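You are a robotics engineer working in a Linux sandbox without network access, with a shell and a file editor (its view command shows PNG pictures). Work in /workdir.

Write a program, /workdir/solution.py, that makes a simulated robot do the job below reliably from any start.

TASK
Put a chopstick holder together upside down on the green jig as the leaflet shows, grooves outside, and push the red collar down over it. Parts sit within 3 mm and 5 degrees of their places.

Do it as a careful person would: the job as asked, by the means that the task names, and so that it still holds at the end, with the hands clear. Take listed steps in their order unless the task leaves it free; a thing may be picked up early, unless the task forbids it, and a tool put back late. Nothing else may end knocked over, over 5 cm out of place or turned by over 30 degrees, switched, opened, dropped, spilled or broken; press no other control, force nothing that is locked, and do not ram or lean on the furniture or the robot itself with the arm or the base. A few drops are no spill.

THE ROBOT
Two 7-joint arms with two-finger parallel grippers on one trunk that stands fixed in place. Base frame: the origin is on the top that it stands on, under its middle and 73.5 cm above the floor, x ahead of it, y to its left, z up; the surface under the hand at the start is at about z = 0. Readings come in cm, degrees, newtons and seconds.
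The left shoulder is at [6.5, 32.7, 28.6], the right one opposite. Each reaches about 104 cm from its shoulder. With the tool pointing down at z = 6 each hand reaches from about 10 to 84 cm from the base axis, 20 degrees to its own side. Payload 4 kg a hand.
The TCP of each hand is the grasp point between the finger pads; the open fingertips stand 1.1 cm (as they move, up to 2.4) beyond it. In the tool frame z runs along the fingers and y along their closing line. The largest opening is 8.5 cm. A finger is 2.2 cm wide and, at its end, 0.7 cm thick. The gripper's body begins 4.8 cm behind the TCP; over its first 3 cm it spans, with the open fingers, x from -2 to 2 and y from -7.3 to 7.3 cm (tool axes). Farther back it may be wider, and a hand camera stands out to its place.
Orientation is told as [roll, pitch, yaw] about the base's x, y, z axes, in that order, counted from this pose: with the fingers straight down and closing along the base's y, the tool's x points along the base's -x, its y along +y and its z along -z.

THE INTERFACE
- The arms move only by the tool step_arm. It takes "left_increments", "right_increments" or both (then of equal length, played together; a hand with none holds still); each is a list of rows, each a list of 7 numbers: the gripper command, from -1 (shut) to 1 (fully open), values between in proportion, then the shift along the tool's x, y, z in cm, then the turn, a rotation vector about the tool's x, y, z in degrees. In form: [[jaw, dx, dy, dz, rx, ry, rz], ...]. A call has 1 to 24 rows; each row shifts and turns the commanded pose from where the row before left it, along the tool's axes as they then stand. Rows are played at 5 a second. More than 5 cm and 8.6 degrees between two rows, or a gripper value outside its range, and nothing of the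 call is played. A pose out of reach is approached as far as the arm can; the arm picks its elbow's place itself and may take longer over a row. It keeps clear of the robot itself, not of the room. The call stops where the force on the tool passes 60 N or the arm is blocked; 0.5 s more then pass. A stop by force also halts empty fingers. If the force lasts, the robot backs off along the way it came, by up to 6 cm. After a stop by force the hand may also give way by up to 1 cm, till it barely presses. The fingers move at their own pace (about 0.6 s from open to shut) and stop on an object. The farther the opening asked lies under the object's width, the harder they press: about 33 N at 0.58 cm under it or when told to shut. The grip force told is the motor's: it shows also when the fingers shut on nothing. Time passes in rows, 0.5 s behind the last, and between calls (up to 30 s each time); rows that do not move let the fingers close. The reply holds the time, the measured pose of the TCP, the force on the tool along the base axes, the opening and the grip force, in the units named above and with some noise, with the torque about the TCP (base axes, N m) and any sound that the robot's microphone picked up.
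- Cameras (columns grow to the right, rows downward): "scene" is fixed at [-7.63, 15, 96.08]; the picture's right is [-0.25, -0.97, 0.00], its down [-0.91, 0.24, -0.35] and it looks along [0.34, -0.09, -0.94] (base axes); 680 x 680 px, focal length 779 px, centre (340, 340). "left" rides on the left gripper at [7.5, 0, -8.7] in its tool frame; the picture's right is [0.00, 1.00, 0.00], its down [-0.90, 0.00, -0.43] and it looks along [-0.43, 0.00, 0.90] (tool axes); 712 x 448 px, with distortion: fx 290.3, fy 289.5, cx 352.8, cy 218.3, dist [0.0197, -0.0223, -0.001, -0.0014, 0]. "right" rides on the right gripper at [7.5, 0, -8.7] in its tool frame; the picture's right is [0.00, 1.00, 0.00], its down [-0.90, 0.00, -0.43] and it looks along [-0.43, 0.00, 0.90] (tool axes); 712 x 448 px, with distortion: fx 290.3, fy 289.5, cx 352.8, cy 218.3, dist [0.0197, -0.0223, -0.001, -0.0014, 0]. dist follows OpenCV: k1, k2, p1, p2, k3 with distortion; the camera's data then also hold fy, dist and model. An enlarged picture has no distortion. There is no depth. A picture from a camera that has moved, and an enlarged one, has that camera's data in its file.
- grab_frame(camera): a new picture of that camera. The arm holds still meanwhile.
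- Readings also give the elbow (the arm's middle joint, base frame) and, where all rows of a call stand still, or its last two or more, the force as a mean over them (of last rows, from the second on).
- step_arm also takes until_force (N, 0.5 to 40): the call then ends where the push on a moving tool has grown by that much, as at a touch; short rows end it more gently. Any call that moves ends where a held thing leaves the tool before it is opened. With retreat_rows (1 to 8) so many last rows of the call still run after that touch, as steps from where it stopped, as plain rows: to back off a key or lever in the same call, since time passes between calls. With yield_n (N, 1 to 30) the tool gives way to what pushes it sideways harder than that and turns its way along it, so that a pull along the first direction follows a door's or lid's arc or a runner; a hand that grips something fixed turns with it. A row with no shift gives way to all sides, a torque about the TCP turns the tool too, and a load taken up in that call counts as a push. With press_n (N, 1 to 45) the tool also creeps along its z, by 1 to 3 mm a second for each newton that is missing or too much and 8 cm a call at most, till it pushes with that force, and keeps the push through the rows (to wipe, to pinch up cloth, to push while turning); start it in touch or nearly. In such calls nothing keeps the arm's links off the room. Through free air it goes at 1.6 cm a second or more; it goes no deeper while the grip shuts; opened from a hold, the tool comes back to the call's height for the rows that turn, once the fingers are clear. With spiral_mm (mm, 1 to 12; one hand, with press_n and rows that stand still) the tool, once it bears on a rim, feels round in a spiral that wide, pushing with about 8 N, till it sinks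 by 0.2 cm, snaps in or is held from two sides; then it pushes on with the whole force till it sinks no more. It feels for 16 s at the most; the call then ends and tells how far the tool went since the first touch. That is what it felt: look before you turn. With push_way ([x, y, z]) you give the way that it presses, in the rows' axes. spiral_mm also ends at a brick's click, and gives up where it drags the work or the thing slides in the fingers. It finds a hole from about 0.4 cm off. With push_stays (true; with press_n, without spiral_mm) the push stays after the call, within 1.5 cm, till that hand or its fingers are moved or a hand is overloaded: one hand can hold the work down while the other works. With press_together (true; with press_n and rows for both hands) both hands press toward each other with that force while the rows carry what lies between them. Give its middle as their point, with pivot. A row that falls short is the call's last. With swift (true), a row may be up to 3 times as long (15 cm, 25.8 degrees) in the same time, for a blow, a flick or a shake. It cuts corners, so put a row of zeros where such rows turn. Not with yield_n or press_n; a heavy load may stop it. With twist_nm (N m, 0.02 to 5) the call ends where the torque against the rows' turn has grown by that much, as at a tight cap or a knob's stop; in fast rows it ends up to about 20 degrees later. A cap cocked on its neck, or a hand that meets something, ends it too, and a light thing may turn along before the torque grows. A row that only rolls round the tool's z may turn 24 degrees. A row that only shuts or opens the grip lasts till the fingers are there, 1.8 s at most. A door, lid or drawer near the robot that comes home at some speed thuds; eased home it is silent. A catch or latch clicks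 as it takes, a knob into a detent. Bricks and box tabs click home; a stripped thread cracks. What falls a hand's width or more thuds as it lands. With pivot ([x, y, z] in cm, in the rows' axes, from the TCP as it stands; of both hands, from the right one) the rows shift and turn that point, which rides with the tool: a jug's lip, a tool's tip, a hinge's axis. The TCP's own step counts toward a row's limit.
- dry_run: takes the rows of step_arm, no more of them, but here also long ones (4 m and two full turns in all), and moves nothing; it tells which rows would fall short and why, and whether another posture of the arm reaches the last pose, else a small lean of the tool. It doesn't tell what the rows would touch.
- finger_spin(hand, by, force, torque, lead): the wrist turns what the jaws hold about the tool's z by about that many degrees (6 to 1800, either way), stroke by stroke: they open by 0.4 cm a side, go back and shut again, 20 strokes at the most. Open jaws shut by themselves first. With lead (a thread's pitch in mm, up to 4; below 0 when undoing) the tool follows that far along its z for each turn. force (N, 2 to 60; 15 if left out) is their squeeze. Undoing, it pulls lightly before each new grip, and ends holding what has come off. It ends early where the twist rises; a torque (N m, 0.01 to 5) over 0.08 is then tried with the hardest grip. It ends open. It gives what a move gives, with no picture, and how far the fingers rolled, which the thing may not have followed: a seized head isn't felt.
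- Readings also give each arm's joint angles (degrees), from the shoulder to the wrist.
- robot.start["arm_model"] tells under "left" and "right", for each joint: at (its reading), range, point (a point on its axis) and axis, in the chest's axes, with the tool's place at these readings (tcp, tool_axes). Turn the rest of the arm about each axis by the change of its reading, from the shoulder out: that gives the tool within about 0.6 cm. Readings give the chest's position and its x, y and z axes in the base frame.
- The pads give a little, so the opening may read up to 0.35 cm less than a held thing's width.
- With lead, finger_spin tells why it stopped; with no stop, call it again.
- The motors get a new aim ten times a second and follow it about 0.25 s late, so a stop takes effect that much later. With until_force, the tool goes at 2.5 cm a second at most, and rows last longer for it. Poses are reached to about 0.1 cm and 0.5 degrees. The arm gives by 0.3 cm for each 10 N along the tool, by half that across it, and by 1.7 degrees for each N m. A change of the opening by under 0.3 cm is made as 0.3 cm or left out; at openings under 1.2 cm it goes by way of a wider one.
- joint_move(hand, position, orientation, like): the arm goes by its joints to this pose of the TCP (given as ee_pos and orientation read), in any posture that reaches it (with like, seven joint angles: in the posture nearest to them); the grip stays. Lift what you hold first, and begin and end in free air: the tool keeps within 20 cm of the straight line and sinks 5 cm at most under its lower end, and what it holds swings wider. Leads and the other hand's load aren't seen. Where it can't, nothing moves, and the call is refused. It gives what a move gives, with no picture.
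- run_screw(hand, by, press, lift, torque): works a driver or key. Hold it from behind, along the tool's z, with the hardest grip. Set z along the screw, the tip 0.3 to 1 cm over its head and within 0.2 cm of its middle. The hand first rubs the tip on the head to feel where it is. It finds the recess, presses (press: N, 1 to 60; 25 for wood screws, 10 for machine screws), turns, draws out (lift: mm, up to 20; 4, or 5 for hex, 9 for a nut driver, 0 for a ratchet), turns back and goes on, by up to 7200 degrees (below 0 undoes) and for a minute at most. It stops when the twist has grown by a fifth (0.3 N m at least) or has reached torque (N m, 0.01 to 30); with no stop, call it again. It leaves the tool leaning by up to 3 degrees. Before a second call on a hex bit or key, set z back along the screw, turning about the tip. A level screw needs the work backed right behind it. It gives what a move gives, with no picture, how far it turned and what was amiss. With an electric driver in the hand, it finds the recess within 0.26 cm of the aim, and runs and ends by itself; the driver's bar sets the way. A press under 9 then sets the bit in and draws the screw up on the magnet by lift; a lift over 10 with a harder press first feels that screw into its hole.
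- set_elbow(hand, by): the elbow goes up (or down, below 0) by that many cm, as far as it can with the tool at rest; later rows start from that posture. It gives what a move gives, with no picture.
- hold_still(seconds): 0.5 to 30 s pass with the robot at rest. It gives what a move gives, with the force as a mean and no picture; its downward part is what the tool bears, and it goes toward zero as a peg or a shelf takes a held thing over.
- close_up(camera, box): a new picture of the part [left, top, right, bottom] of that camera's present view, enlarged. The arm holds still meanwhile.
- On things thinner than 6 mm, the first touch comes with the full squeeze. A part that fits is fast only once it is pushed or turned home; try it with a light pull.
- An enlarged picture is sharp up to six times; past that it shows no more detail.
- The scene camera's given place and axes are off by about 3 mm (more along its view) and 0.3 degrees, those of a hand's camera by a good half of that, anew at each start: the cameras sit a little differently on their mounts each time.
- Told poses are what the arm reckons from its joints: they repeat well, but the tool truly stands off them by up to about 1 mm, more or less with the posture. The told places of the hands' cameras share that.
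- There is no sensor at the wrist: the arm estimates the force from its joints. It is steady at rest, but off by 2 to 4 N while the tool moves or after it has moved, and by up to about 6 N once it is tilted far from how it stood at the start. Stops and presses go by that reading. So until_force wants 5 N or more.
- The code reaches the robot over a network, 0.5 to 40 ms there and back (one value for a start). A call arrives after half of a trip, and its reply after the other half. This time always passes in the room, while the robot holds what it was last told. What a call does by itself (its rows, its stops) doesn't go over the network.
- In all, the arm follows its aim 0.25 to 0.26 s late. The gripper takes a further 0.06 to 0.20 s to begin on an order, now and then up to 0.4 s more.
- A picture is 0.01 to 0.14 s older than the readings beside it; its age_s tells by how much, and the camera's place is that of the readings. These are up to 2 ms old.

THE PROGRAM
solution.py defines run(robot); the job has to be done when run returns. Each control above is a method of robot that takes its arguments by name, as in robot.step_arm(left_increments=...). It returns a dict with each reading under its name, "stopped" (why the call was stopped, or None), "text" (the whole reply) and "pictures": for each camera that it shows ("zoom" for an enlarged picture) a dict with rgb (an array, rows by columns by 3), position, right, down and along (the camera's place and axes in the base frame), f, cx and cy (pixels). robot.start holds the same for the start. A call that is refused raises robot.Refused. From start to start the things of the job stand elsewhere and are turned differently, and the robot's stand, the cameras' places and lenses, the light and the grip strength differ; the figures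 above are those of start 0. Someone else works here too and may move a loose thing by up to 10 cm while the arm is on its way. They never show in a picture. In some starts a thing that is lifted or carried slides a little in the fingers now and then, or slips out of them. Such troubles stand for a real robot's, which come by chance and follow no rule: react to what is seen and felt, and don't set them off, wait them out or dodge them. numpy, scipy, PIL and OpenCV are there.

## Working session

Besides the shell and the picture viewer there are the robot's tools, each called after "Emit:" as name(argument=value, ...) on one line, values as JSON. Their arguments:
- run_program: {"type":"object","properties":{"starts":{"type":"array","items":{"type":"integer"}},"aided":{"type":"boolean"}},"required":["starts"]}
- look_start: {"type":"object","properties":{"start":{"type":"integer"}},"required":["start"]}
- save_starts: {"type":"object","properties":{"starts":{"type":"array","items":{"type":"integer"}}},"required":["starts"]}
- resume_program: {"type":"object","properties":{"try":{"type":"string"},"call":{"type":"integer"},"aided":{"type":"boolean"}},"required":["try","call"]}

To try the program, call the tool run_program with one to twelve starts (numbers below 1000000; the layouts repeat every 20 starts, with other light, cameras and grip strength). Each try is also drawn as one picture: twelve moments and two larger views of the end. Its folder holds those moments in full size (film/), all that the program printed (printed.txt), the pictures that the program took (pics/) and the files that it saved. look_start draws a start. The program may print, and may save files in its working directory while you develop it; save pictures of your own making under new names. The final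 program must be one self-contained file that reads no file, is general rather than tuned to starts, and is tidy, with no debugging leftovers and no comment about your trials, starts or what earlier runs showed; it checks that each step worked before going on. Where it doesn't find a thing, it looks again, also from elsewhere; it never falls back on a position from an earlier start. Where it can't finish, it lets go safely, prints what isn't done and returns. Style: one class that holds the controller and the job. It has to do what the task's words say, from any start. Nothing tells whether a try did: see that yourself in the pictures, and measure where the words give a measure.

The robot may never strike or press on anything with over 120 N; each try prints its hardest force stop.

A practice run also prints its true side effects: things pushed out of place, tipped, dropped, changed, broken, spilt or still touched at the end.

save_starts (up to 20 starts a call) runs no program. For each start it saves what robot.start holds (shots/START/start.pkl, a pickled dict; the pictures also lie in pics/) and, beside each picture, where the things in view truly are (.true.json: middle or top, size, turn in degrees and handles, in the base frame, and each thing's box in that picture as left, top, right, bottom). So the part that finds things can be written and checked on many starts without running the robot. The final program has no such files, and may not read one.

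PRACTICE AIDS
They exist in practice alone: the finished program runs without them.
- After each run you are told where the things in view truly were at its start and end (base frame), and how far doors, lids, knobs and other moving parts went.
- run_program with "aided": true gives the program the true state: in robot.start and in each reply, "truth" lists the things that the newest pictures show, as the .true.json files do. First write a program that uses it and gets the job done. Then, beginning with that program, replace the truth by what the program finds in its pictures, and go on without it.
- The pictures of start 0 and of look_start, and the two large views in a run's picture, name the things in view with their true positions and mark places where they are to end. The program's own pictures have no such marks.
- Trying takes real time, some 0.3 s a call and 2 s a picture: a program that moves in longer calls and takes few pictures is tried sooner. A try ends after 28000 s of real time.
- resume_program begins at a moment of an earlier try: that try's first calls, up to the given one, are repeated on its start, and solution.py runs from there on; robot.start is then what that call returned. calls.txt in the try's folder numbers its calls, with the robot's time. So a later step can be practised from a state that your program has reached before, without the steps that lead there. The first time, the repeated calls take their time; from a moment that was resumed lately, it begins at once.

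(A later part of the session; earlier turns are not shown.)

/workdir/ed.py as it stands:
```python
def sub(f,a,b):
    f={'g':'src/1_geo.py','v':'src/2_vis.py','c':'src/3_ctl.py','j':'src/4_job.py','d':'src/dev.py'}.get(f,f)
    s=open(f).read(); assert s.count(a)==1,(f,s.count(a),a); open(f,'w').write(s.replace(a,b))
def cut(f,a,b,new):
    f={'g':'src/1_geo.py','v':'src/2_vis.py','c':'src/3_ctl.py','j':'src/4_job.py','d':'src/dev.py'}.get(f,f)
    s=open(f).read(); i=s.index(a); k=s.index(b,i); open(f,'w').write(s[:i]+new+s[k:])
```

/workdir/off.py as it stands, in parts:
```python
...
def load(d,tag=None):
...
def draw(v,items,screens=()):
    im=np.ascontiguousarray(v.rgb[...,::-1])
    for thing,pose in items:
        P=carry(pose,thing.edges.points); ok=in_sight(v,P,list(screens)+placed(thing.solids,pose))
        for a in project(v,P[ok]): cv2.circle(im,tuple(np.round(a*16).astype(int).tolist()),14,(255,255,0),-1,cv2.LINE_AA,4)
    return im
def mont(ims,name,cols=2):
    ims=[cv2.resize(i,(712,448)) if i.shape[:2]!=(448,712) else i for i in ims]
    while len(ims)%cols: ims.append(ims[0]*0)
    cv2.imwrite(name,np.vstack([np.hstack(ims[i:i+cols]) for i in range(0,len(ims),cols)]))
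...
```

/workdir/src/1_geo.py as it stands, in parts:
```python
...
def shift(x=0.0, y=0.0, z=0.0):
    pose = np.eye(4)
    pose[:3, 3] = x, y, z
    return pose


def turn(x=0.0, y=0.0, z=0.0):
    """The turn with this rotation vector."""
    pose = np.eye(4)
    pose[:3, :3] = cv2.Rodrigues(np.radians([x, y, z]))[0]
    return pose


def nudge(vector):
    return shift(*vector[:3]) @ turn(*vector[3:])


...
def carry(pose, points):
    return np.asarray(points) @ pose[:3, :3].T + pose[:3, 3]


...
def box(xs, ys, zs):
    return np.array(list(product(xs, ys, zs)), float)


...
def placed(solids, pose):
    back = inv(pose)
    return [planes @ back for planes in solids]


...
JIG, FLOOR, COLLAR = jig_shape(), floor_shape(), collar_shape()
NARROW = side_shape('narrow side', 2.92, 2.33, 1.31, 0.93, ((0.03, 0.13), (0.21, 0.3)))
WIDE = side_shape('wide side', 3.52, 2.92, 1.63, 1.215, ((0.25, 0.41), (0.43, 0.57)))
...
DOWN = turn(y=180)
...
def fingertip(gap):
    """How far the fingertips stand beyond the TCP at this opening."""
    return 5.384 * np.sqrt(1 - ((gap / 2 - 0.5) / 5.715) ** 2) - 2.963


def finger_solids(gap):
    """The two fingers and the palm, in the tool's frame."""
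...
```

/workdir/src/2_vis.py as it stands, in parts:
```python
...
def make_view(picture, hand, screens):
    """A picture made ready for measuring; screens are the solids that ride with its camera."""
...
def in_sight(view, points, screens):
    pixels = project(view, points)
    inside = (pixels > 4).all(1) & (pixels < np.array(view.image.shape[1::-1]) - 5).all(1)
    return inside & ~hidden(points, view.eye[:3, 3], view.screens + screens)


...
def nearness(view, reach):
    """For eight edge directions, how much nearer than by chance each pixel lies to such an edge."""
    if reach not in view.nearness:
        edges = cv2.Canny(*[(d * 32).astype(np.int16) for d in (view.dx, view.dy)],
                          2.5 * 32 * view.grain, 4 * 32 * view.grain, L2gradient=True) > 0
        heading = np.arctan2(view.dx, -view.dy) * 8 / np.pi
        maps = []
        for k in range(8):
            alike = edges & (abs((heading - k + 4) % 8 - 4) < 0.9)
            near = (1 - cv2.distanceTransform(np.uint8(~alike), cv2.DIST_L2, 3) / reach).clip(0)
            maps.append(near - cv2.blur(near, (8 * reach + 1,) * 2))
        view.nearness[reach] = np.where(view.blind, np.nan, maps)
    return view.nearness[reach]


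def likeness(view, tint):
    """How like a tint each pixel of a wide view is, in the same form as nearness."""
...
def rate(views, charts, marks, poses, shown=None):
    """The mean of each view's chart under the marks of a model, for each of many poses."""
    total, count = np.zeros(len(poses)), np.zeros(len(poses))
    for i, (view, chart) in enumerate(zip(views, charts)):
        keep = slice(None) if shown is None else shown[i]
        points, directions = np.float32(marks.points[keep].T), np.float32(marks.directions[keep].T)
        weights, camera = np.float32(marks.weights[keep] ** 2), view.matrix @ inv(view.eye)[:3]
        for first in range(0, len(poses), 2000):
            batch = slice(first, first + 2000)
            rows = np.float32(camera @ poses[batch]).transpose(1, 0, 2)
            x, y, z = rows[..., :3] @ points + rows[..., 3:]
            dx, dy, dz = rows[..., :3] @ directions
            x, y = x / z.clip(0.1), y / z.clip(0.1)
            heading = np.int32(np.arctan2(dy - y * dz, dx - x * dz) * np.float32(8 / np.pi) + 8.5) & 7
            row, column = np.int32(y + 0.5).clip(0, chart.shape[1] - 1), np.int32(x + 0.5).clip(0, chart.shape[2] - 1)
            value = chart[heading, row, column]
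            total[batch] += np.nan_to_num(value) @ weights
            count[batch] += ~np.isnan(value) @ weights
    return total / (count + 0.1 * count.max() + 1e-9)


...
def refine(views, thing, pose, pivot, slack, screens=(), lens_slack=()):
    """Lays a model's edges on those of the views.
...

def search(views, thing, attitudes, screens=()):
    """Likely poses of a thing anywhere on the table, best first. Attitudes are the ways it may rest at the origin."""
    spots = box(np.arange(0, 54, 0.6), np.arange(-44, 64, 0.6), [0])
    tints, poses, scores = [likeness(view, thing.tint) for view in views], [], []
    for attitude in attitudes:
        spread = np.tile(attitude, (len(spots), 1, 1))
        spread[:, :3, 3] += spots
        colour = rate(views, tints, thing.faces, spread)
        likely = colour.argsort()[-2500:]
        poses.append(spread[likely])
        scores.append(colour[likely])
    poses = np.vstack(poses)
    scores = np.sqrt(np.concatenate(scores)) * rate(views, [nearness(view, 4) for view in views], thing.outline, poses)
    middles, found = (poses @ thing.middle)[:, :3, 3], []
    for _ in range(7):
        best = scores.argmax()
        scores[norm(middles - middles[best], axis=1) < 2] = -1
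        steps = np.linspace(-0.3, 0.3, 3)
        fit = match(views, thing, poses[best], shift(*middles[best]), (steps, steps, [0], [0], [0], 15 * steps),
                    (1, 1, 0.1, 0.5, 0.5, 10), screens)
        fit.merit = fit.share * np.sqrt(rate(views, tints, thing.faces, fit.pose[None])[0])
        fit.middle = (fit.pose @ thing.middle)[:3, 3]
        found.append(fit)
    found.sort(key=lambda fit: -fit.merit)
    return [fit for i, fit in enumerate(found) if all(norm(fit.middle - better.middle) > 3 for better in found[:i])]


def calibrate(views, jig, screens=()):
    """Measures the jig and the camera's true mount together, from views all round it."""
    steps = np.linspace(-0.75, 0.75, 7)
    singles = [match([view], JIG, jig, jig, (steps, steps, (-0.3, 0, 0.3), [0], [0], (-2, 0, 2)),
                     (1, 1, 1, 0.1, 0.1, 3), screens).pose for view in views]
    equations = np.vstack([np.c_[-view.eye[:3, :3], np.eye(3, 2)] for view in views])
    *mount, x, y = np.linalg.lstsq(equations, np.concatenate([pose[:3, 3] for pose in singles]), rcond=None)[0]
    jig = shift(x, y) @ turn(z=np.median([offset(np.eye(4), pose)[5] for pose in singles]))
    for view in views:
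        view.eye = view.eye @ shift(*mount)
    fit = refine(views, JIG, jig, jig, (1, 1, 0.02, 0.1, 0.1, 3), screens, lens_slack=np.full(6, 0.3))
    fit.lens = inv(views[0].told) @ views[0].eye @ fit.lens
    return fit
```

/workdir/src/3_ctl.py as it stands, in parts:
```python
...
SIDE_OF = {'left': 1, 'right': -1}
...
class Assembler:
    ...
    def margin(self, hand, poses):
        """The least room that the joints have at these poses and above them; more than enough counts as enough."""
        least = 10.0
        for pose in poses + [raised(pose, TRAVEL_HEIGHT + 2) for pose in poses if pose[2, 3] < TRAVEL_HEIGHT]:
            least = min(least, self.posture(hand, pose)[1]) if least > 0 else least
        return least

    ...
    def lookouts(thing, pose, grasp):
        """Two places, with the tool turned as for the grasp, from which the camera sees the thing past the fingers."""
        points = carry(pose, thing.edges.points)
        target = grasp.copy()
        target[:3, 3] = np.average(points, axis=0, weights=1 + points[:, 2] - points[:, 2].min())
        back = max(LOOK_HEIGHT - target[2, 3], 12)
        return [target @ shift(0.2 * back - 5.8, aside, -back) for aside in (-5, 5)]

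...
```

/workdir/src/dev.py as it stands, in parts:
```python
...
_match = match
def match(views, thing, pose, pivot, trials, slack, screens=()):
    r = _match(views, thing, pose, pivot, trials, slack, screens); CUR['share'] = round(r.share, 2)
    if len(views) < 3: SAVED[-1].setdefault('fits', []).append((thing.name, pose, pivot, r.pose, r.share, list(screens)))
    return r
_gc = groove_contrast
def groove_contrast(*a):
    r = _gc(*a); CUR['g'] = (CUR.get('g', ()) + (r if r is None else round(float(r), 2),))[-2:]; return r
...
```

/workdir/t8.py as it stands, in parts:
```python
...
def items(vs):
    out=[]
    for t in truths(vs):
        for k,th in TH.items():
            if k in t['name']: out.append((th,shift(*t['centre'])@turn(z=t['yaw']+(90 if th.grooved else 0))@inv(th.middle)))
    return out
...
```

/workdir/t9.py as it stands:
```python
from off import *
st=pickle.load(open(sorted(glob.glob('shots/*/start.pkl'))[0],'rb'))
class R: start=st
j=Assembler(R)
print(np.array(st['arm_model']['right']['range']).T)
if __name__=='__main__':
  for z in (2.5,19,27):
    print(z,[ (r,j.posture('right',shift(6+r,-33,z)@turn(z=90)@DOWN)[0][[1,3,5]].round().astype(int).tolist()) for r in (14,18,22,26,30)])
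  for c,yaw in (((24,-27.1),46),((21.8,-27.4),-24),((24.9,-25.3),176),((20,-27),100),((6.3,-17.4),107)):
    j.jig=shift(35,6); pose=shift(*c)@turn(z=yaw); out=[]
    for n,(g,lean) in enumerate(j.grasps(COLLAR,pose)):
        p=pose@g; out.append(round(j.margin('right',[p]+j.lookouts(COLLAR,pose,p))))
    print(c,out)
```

View /workdir/v/a.png

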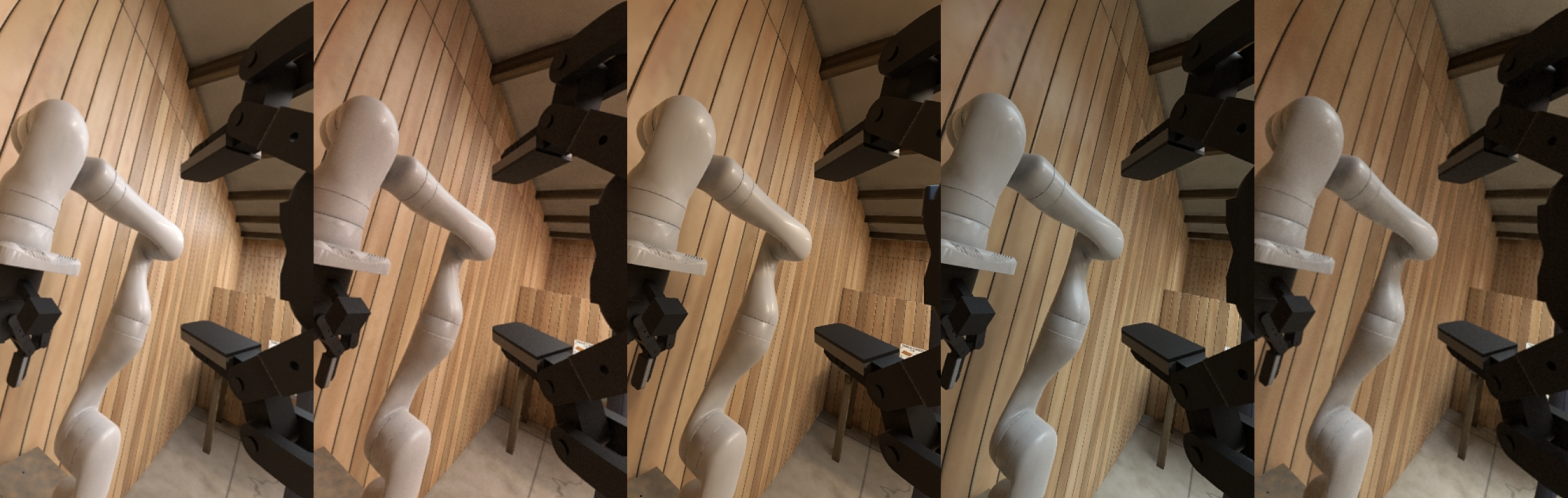

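```bash
cd /workdir && cp -r src src_014 && python3 - <<'E'
from ed import *
# ---- vision
cut('v','def match(','def groove_contrast','''def match(views, thing, pose, pivot, spread, screens=(), count=3000):
    """Measures a thing that is within the spread (in the pivot's axes) of a pose.

    Random changes are tried in ever narrower rounds, each about the best of the round before; the very best is refined.
    """
    points = carry(pose, thing.edges.points)
    shown = [in_sight(view, points, list(screens) + placed(thing.solids, pose)) for view in views]
    charts, random, best = [nearness(view, 7) for view in views], np.random.default_rng(0), np.zeros((1, 6))
    for scale in 1, 0.4, 0.2, 0.1:
        parents = np.r_[best, np.zeros((1, 6))]
        changes = np.r_[parents, random.choice(parents, count) + scale * random.uniform(-1, 1, (count, 6)) * spread]
        steps = np.tile(np.eye(4), (len(changes), 1, 1))
        steps[:, :3, :3] = Rotation.from_rotvec(changes[:, 3:], degrees=True).as_matrix()
        steps[:, :3, 3] = changes[:, :3]
        scores = rate(views, charts, thing.edges, pivot @ steps @ inv(pivot) @ pose, shown)
        best = changes[scores.argsort()[-20:]]
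    moved = pivot @ nudge(best[-1])
    return refine(views, thing, moved @ inv(pivot) @ pose, moved, spread, screens)


''')
cut('v','def search(','def calibrate','''def search(views, thing, attitudes, spread, screens=()):
    """Likely poses of a thing anywhere on the table, best first. Attitudes are the ways it may rest at the origin."""
    spots = box(np.arange(-4, 58, 0.6), np.arange(-46, 64, 0.6), [0])
    tints, edges = [likeness(view, thing.tint) for view in views], [nearness(view, 4) for view in views]
    places, poses, scores = {}, [], []
    for attitude in attitudes:
        height = round((attitude @ thing.middle)[2, 3])
        trials = np.tile(attitude, (len(spots), 1, 1))
        trials[:, :3, 3] += spots
        if height not in places:
            places[height] = rate(views, tints, thing.faces, trials).argsort()[-4000:]
        trials = trials[places[height]]
        score = np.sqrt(rate(views, tints, thing.faces, trials)) * rate(views, edges, thing.outline, trials)
        likely = score.argsort()[-500:]
        poses.append(trials[likely])
        scores.append(score[likely])
    poses, scores = np.vstack(poses), np.concatenate(scores)
    middles, found = (poses @ thing.middle)[:, :3, 3], []
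    for _ in range(7):
        best = scores.argmax()
        scores[norm(middles - middles[best], axis=1) < 2] = -1
        fit = match(views, thing, poses[best], shift(*middles[best]), spread, screens, count=400)
        fit.merit = fit.share * np.sqrt(rate(views, tints, thing.faces, fit.pose[None])[0])
        fit.middle = (fit.pose @ thing.middle)[:3, 3]
        found.append(fit)
    found.sort(key=lambda fit: -fit.merit)
    return [fit for i, fit in enumerate(found) if all(norm(fit.middle - better.middle) > 3 for better in found[:i])]


''')
cut('v','    steps = np.linspace(-0.75','    equations =','''    singles = [match([view], JIG, jig, jig, (0.9, 0.9, 0.4, 0.1, 0.1, 3), screens).pose for view in views]
''')
sub('v',"np.where(view.blind, np.nan, maps)","np.where(view.blind, np.nan, maps).astype(np.float16)")
sub('v',"value = chart[heading, row, column]","value = np.float32(chart[heading, row, column])")
E
cat > t11.py <<'E'
from off import *
TH={t.name:t for t in (JIG,FLOOR,COLLAR,NARROW,WIDE)}
def V(s):
    p=dict(s['p']); p['rgb']=cv2.imdecode(p['rgb'],1)
    v=make_view(p,s['hand'],placed(finger_solids(s['gap']),s['tool'])); v.rgb=p['rgb']
    if s['lens'] is not None: v.eye=v.told@s['lens']
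    return v
if __name__=='__main__':
  rng=np.random.default_rng(1); res={}
  for d in sys.argv[1:]:
    S=pickle.load(open(f'runs/{d}/views.pkl','rb'))
    for i,s in enumerate(S):
        if s['tag'] not in ('examine','inspect','measure_grip') or not s.get('fits'): continue
        name,pose,pivot,old,share,scr=s['fits'][-1]; th=TH[name]
        vs=[V(s)] if s['tag']=='measure_grip' else [V(S[i-1]),V(s)]
        if s['tag']=='examine': sp=(1.1,1.1,.6,5,5,5); pose=pivot@nudge(rng.uniform(-.6,.6,6)*sp)@inv(pivot)@old
        elif s['tag']=='measure_grip': sp=(.6,.05,.8,.3,8,.3); pose=pivot@shift(z=.4)@inv(pivot)@pose
        elif th is FLOOR: sp=(.3,.3,.8,3,3,45)
        elif th is COLLAR: sp=(.3,.3,2.5,4,4,2); pose=shift(z=1.5)@pose; pivot=pose
        else: sp=(.15,.3,.9,6,2,1); pose=pose@shift(z=.6)@turn(y=1.5); pivot=pose
        t0=time.time(); f=match(vs,th,pose,pivot,sp,scr); t=time.time()-t0
        e=min(norm(carry(f.pose@turn(z=a),th.edges.points)-carry(old,th.edges.points),axis=1).max() for a in (0,90,180,270))
        res.setdefault((s['tag'],name),[]).append((share,f.share,e,t))
        if share>.55 and (e>.12 or f.share<share-.1) or share<=.55 and f.share>.45: print(d,i,s['tag'],name,round(share,2),round(f.share,2),round(e,2))
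  for k,v in res.items(): v=np.array(v); print(k,len(v),v[v[:,0]>.55].mean(0),v[v[:,0]>.55,1].min().round(2))
E
python3 t11.py 013_start36 013_start38 013_start41 014_start46 014_start44 2>&1 | tail -30
```

```text
013_start36 24 measure_grip narrow side 0.91 0.83 0.36
013_start36 25 measure_grip narrow side 0.88 0.88 0.2
013_start38 14 measure_grip floor 0.55 0.73 0.26
013_start41 23 measure_grip narrow side 0.81 0.87 0.12
013_start41 41 inspect wide side 0.46 0.47 0.51
013_start41 54 inspect wide side 0.77 0.73 0.21
014_start46 14 measure_grip floor 0.62 0.77 0.63
014_start46 15 measure_grip floor 0.61 0.7 0.14
014_start46 16 measure_grip floor 0.6 0.7 0.29
014_start46 37 inspect wide side 0.41 0.47 1.03
('examine', 'floor') 5 [0.75 0.75 0.04 0.42] 0.69
('measure_grip', 'floor') 7 [0.67 0.76 0.21 0.17] 0.7
('inspect', 'floor') 5 [0.81 0.81 0.03 0.32] 0.77
('examine', 'narrow side') 10 [0.86 0.87 0.   0.38] 0.81
('measure_grip', 'narrow side') 16 [0.89 0.9  0.08 0.18] 0.82
('inspect', 'narrow side') 10 [0.87 0.87 0.01 0.37] 0.82
('examine', 'wide side') 12 [0.81 0.82 0.01 0.37] 0.76
('measure_grip', 'wide side') 14 [0.89 0.89 0.03 0.18] 0.78
('inspect', 'wide side') 16 [0.85 0.85 0.04 0.38] 0.73
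('examine', 'collar') 7 [0.96 0.95 0.   0.58] 0.87
('inspect', 'collar') 7 [0.95 0.95 0.   0.47] 0.91
('measure_grip', 'collar') 10 [0.98 0.98 0.01 0.26] 0.95
```

```bash
cd /workdir && cat > t12.py <<'E'
from t11 import *
ims=[]
for d in sorted(glob.glob('runs/01[34]_*')):
    if not os.path.exists(d+'/views.pkl'): continue
    S=pickle.load(open(d+'/views.pkl','rb'))
    for i,s in enumerate(S):
        if s['tag']=='measure_grip' and s.get('fits') and s['fits'][0][0]=='floor':
            name,pose,pivot,old,share,scr=s['fits'][0]; v=V(s); T=[t for t in s['truth'] if 'floor' in t['name']][0]
            f=match([v],FLOOR,pivot@shift(z=.2)@inv(pivot)@pose,pivot,(.4,.05,.5,.3,6,.3),scr)
            if abs(share-f.share)>.04 or share<.7:
                print(d[-2:],i,f'{share:.2f} {f.share:.2f}',(old@FLOOR.middle)[:3,3]-T['centre'],(f.pose@FLOOR.middle)[:3,3]-T['centre'],T['tilt'],np.degrees(np.arccos(f.pose[2,2])).round(1))
                if len(ims)<4 and share<.65: ims+=[draw(v,[(FLOOR,old)],scr),draw(v,[(FLOOR,f.pose)],scr)]
mont(ims,'v/a.png')
E
python3 t12.py
```

```text
36 14 0.71 0.84 [ 0.03 -0.18 -0.22] [ 0.04 -0.17 -0.17] 2 1.2
37 14 0.79 0.86 [ 0.09  0.03 -0.11] [ 0.12  0.02 -0.15] 1 0.2
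38 14 0.49 0.73 [ 0.06 -0.   -0.26] [ 0.11  0.02 -0.07] 3 4.1
45 14 0.70 0.76 [ 0.06  0.02 -0.2 ] [ 0.   -0.01 -0.12] 2 0.6
46 14 0.62 0.73 [ 0.01 -0.32 -0.46] [-0.07 -0.02 -0.06] 3 0.7
46 15 0.61 0.73 [-0.05 -0.1  -0.15] [-0.08 -0.04 -0.09] 5 3.7
46 16 0.60 0.70 [-0.09 -0.17 -0.31] [-0.11 -0.03 -0.13] 3 1.6
47 14 0.72 0.77 [-0.08  0.06 -0.08] [-0.05  0.06 -0.14] 0 0.4
47 15 0.82 0.77 [ 0.02  0.05 -0.1 ] [ 0.04  0.04 -0.13] 0 0.8
50 14 0.61 0.68 [-0.1   0.05 -0.2 ] [-0.1   0.03 -0.13] 1 0.1
50 15 0.58 0.58 [-0.04  0.01 -0.26] [-0.04  0.01 -0.18] 3 0.8
52 16 0.81 0.89 [ 0.05  0.03 -0.08] [ 0.05  0.02 -0.09] 1 0.2
```

View /workdir/v/a.png

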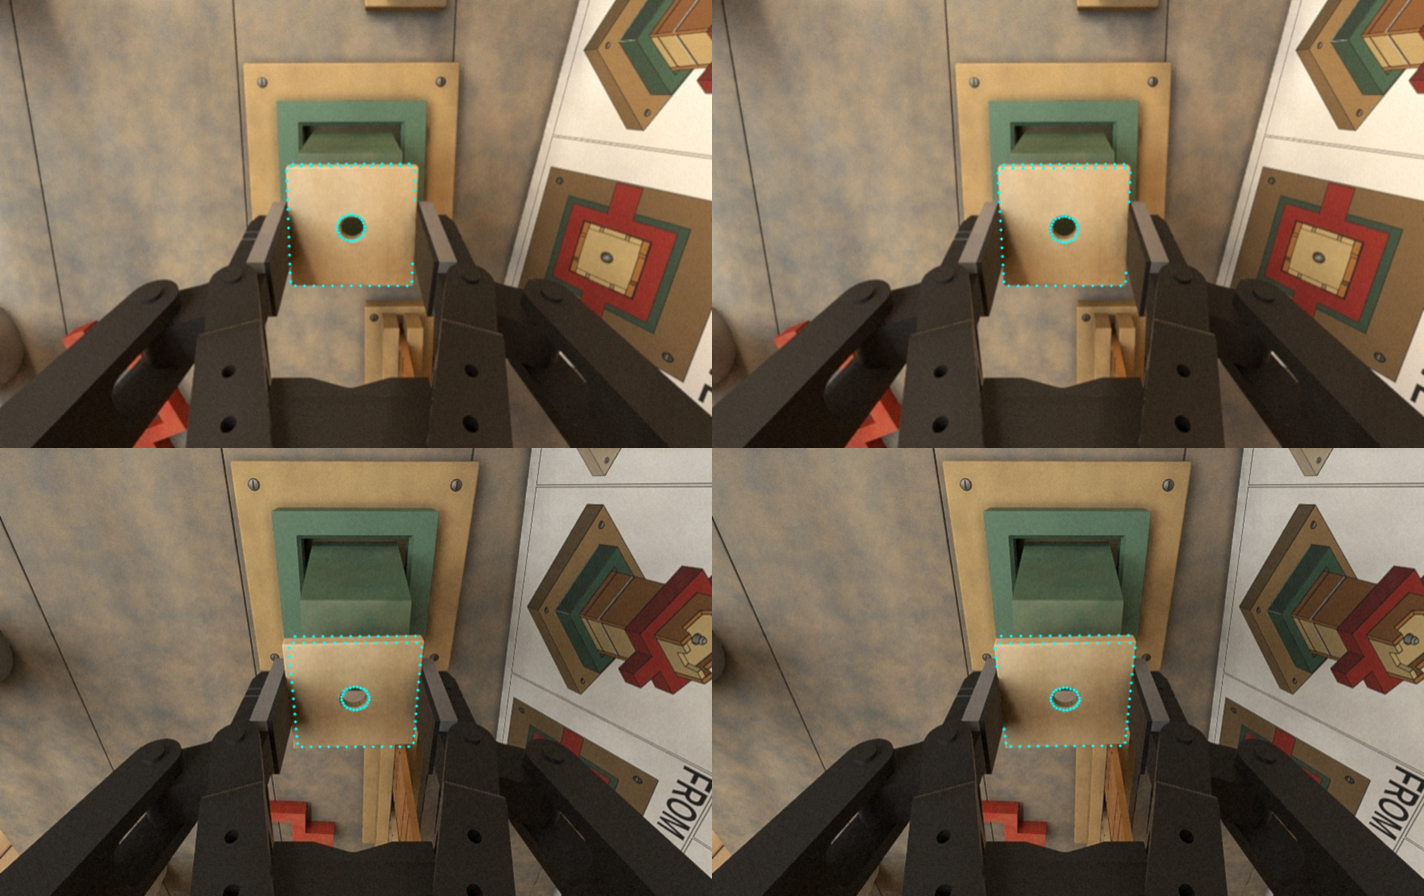

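```bash
cd /workdir && sed -i 's/(.4,.05,.5,.3,6,.3)/(.4,.1,.5,4,6,.5)/' t12.py && python3 t12.py; cat > t13.py <<'E'
from t9 import *
j.jig=shift(35,6)
for giver,taker in (('left','right'),('right','left')):
  s=SIDE_OF[giver]
  for z in 20,26:
    for y in -6,0,6:
        out=[]
        for x in 14,18,22,26,30,36:
            tool=shift(x,y,z)@turn(x=-45*s)@turn(z=-90*s)@DOWN
            g=shift(z=5)@turn(y=90)@shift(z=fingertip(6.5)-.22)@DOWN@turn(z=180)
            pose=tool@inv(g)
            if x==14 and y==-6 and z==20: print(pose[:3,:3].round(2).tolist())
            m=[]
            for a in (90,-90):
                t=pose@turn(z=a)@shift(-.8,0,9.7+2.4)@DOWN
                m.append(round(j.margin(taker,[t]+j.lookouts(WIDE,pose,t))))
            out.append((round(j.margin(giver,[tool,tool@shift(z=-7)])),*m))
        print(giver,z,y,out)
E
python3 t13.py
```

```text
36 14 0.71 0.82 [ 0.03 -0.18 -0.22] [ 0.03 -0.17 -0.17] 2 2.2
38 14 0.49 0.73 [ 0.06 -0.   -0.26] [ 0.11  0.02 -0.06] 3 4.4
41 14 0.76 0.87 [-0.02  0.11 -0.15] [-0.03  0.13 -0.14] 1 0.4
43 14 0.71 0.87 [ 0.02  0.06 -0.17] [ 0.05  0.06 -0.19] 4 3.2
44 14 0.82 0.90 [ 0.02 -0.11 -0.15] [ 0.02 -0.12 -0.15] 2 2.2
45 14 0.70 0.79 [ 0.06  0.02 -0.2 ] [ 0.01 -0.   -0.11] 2 2.3
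46 14 0.62 0.88 [ 0.01 -0.32 -0.46] [-0.07 -0.03 -0.08] 3 2.6
46 15 0.61 0.84 [-0.05 -0.1  -0.15] [-0.08 -0.03 -0.08] 5 4.7
46 16 0.60 0.80 [-0.09 -0.17 -0.31] [-0.11 -0.02 -0.11] 3 3.3
50 14 0.61 0.70 [-0.1   0.05 -0.2 ] [-0.1   0.03 -0.13] 1 0.3
50 15 0.58 0.61 [-0.04  0.01 -0.26] [-0.05  0.01 -0.19] 3 1.0
52 16 0.81 0.89 [ 0.05  0.03 -0.08] [ 0.05  0.02 -0.09] 1 0.1
[[-175. -126. -175.    2. -175. -117. -175.]
 [ 175.  126.  175.  145.  175.  117.  175.]]
[[0.0, -1.0, -0.0], [0.71, 0.0, -0.71], [0.71, -0.0, 0.71]]
left 20 -6 [(-2, -9, -11), (1, -5, -7), (5, 0, -2), (9, 5, 3), (10, 10, 8), (10, 10, 10)]
left 20 0 [(-10, -8, -9), (-6, -4, -6), (-1, -1, -2), (4, 4, 4), (10, 9, 9), (10, 10, 10)]
left 20 6 [(-15, -4, -5), (-11, 0, -2), (-5, -1, 1), (0, 3, 4), (7, 8, 6), (10, 10, 7)]
left 26 -6 [(5, -5, -8), (7, -9, 0), (10, -3, 6), (10, 3, 10), (10, 9, 10), (10, 10, 10)]
left 26 0 [(-1, -3, -5), (2, -10, -2), (6, -4, 1), (10, 3, 3), (10, 9, 4), (10, 10, 4)]
left 26 6 [(-5, -9, -3), (-2, -5, -4), (2, 0, 0), (7, 5, -3), (10, 10, -4), (10, 10, -3)]
[[-0.0, 1.0, 0.0], [-0.71, -0.0, 0.71], [0.71, -0.0, 0.71]]
right 20 -6 [(-15, -5, -4), (-11, -2, 0), (-5, 1, -1), (0, 4, 3), (6, 6, 8), (10, 7, 10)]
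right 20 0 [(-10, -9, -8), (-6, -6, -4), (-1, -2, 0), (4, 4, 4), (10, 9, 9), (10, 10, 10)]
right 20 6 [(-2, -11, -9), (1, -7, -5), (5, -3, 0), (9, 3, 5), (10, 8, 10), (10, 10, 10)]
right 26 -6 [(-5, -2, -16), (-2, -4, -8), (2, 0, 0), (7, -3, 5), (10, -4, 10), (10, -3, 10)]
right 26 0 [(-1, -5, -3), (2, -2, -6), (6, 1, -4), (10, 3, 3), (10, 4, 9), (10, 4, 10)]
right 26 6 [(5, -8, -5), (7, 0, -9), (10, 6, -3), (10, 10, 3), (10, 10, 9), (10, 10, 10)]
```

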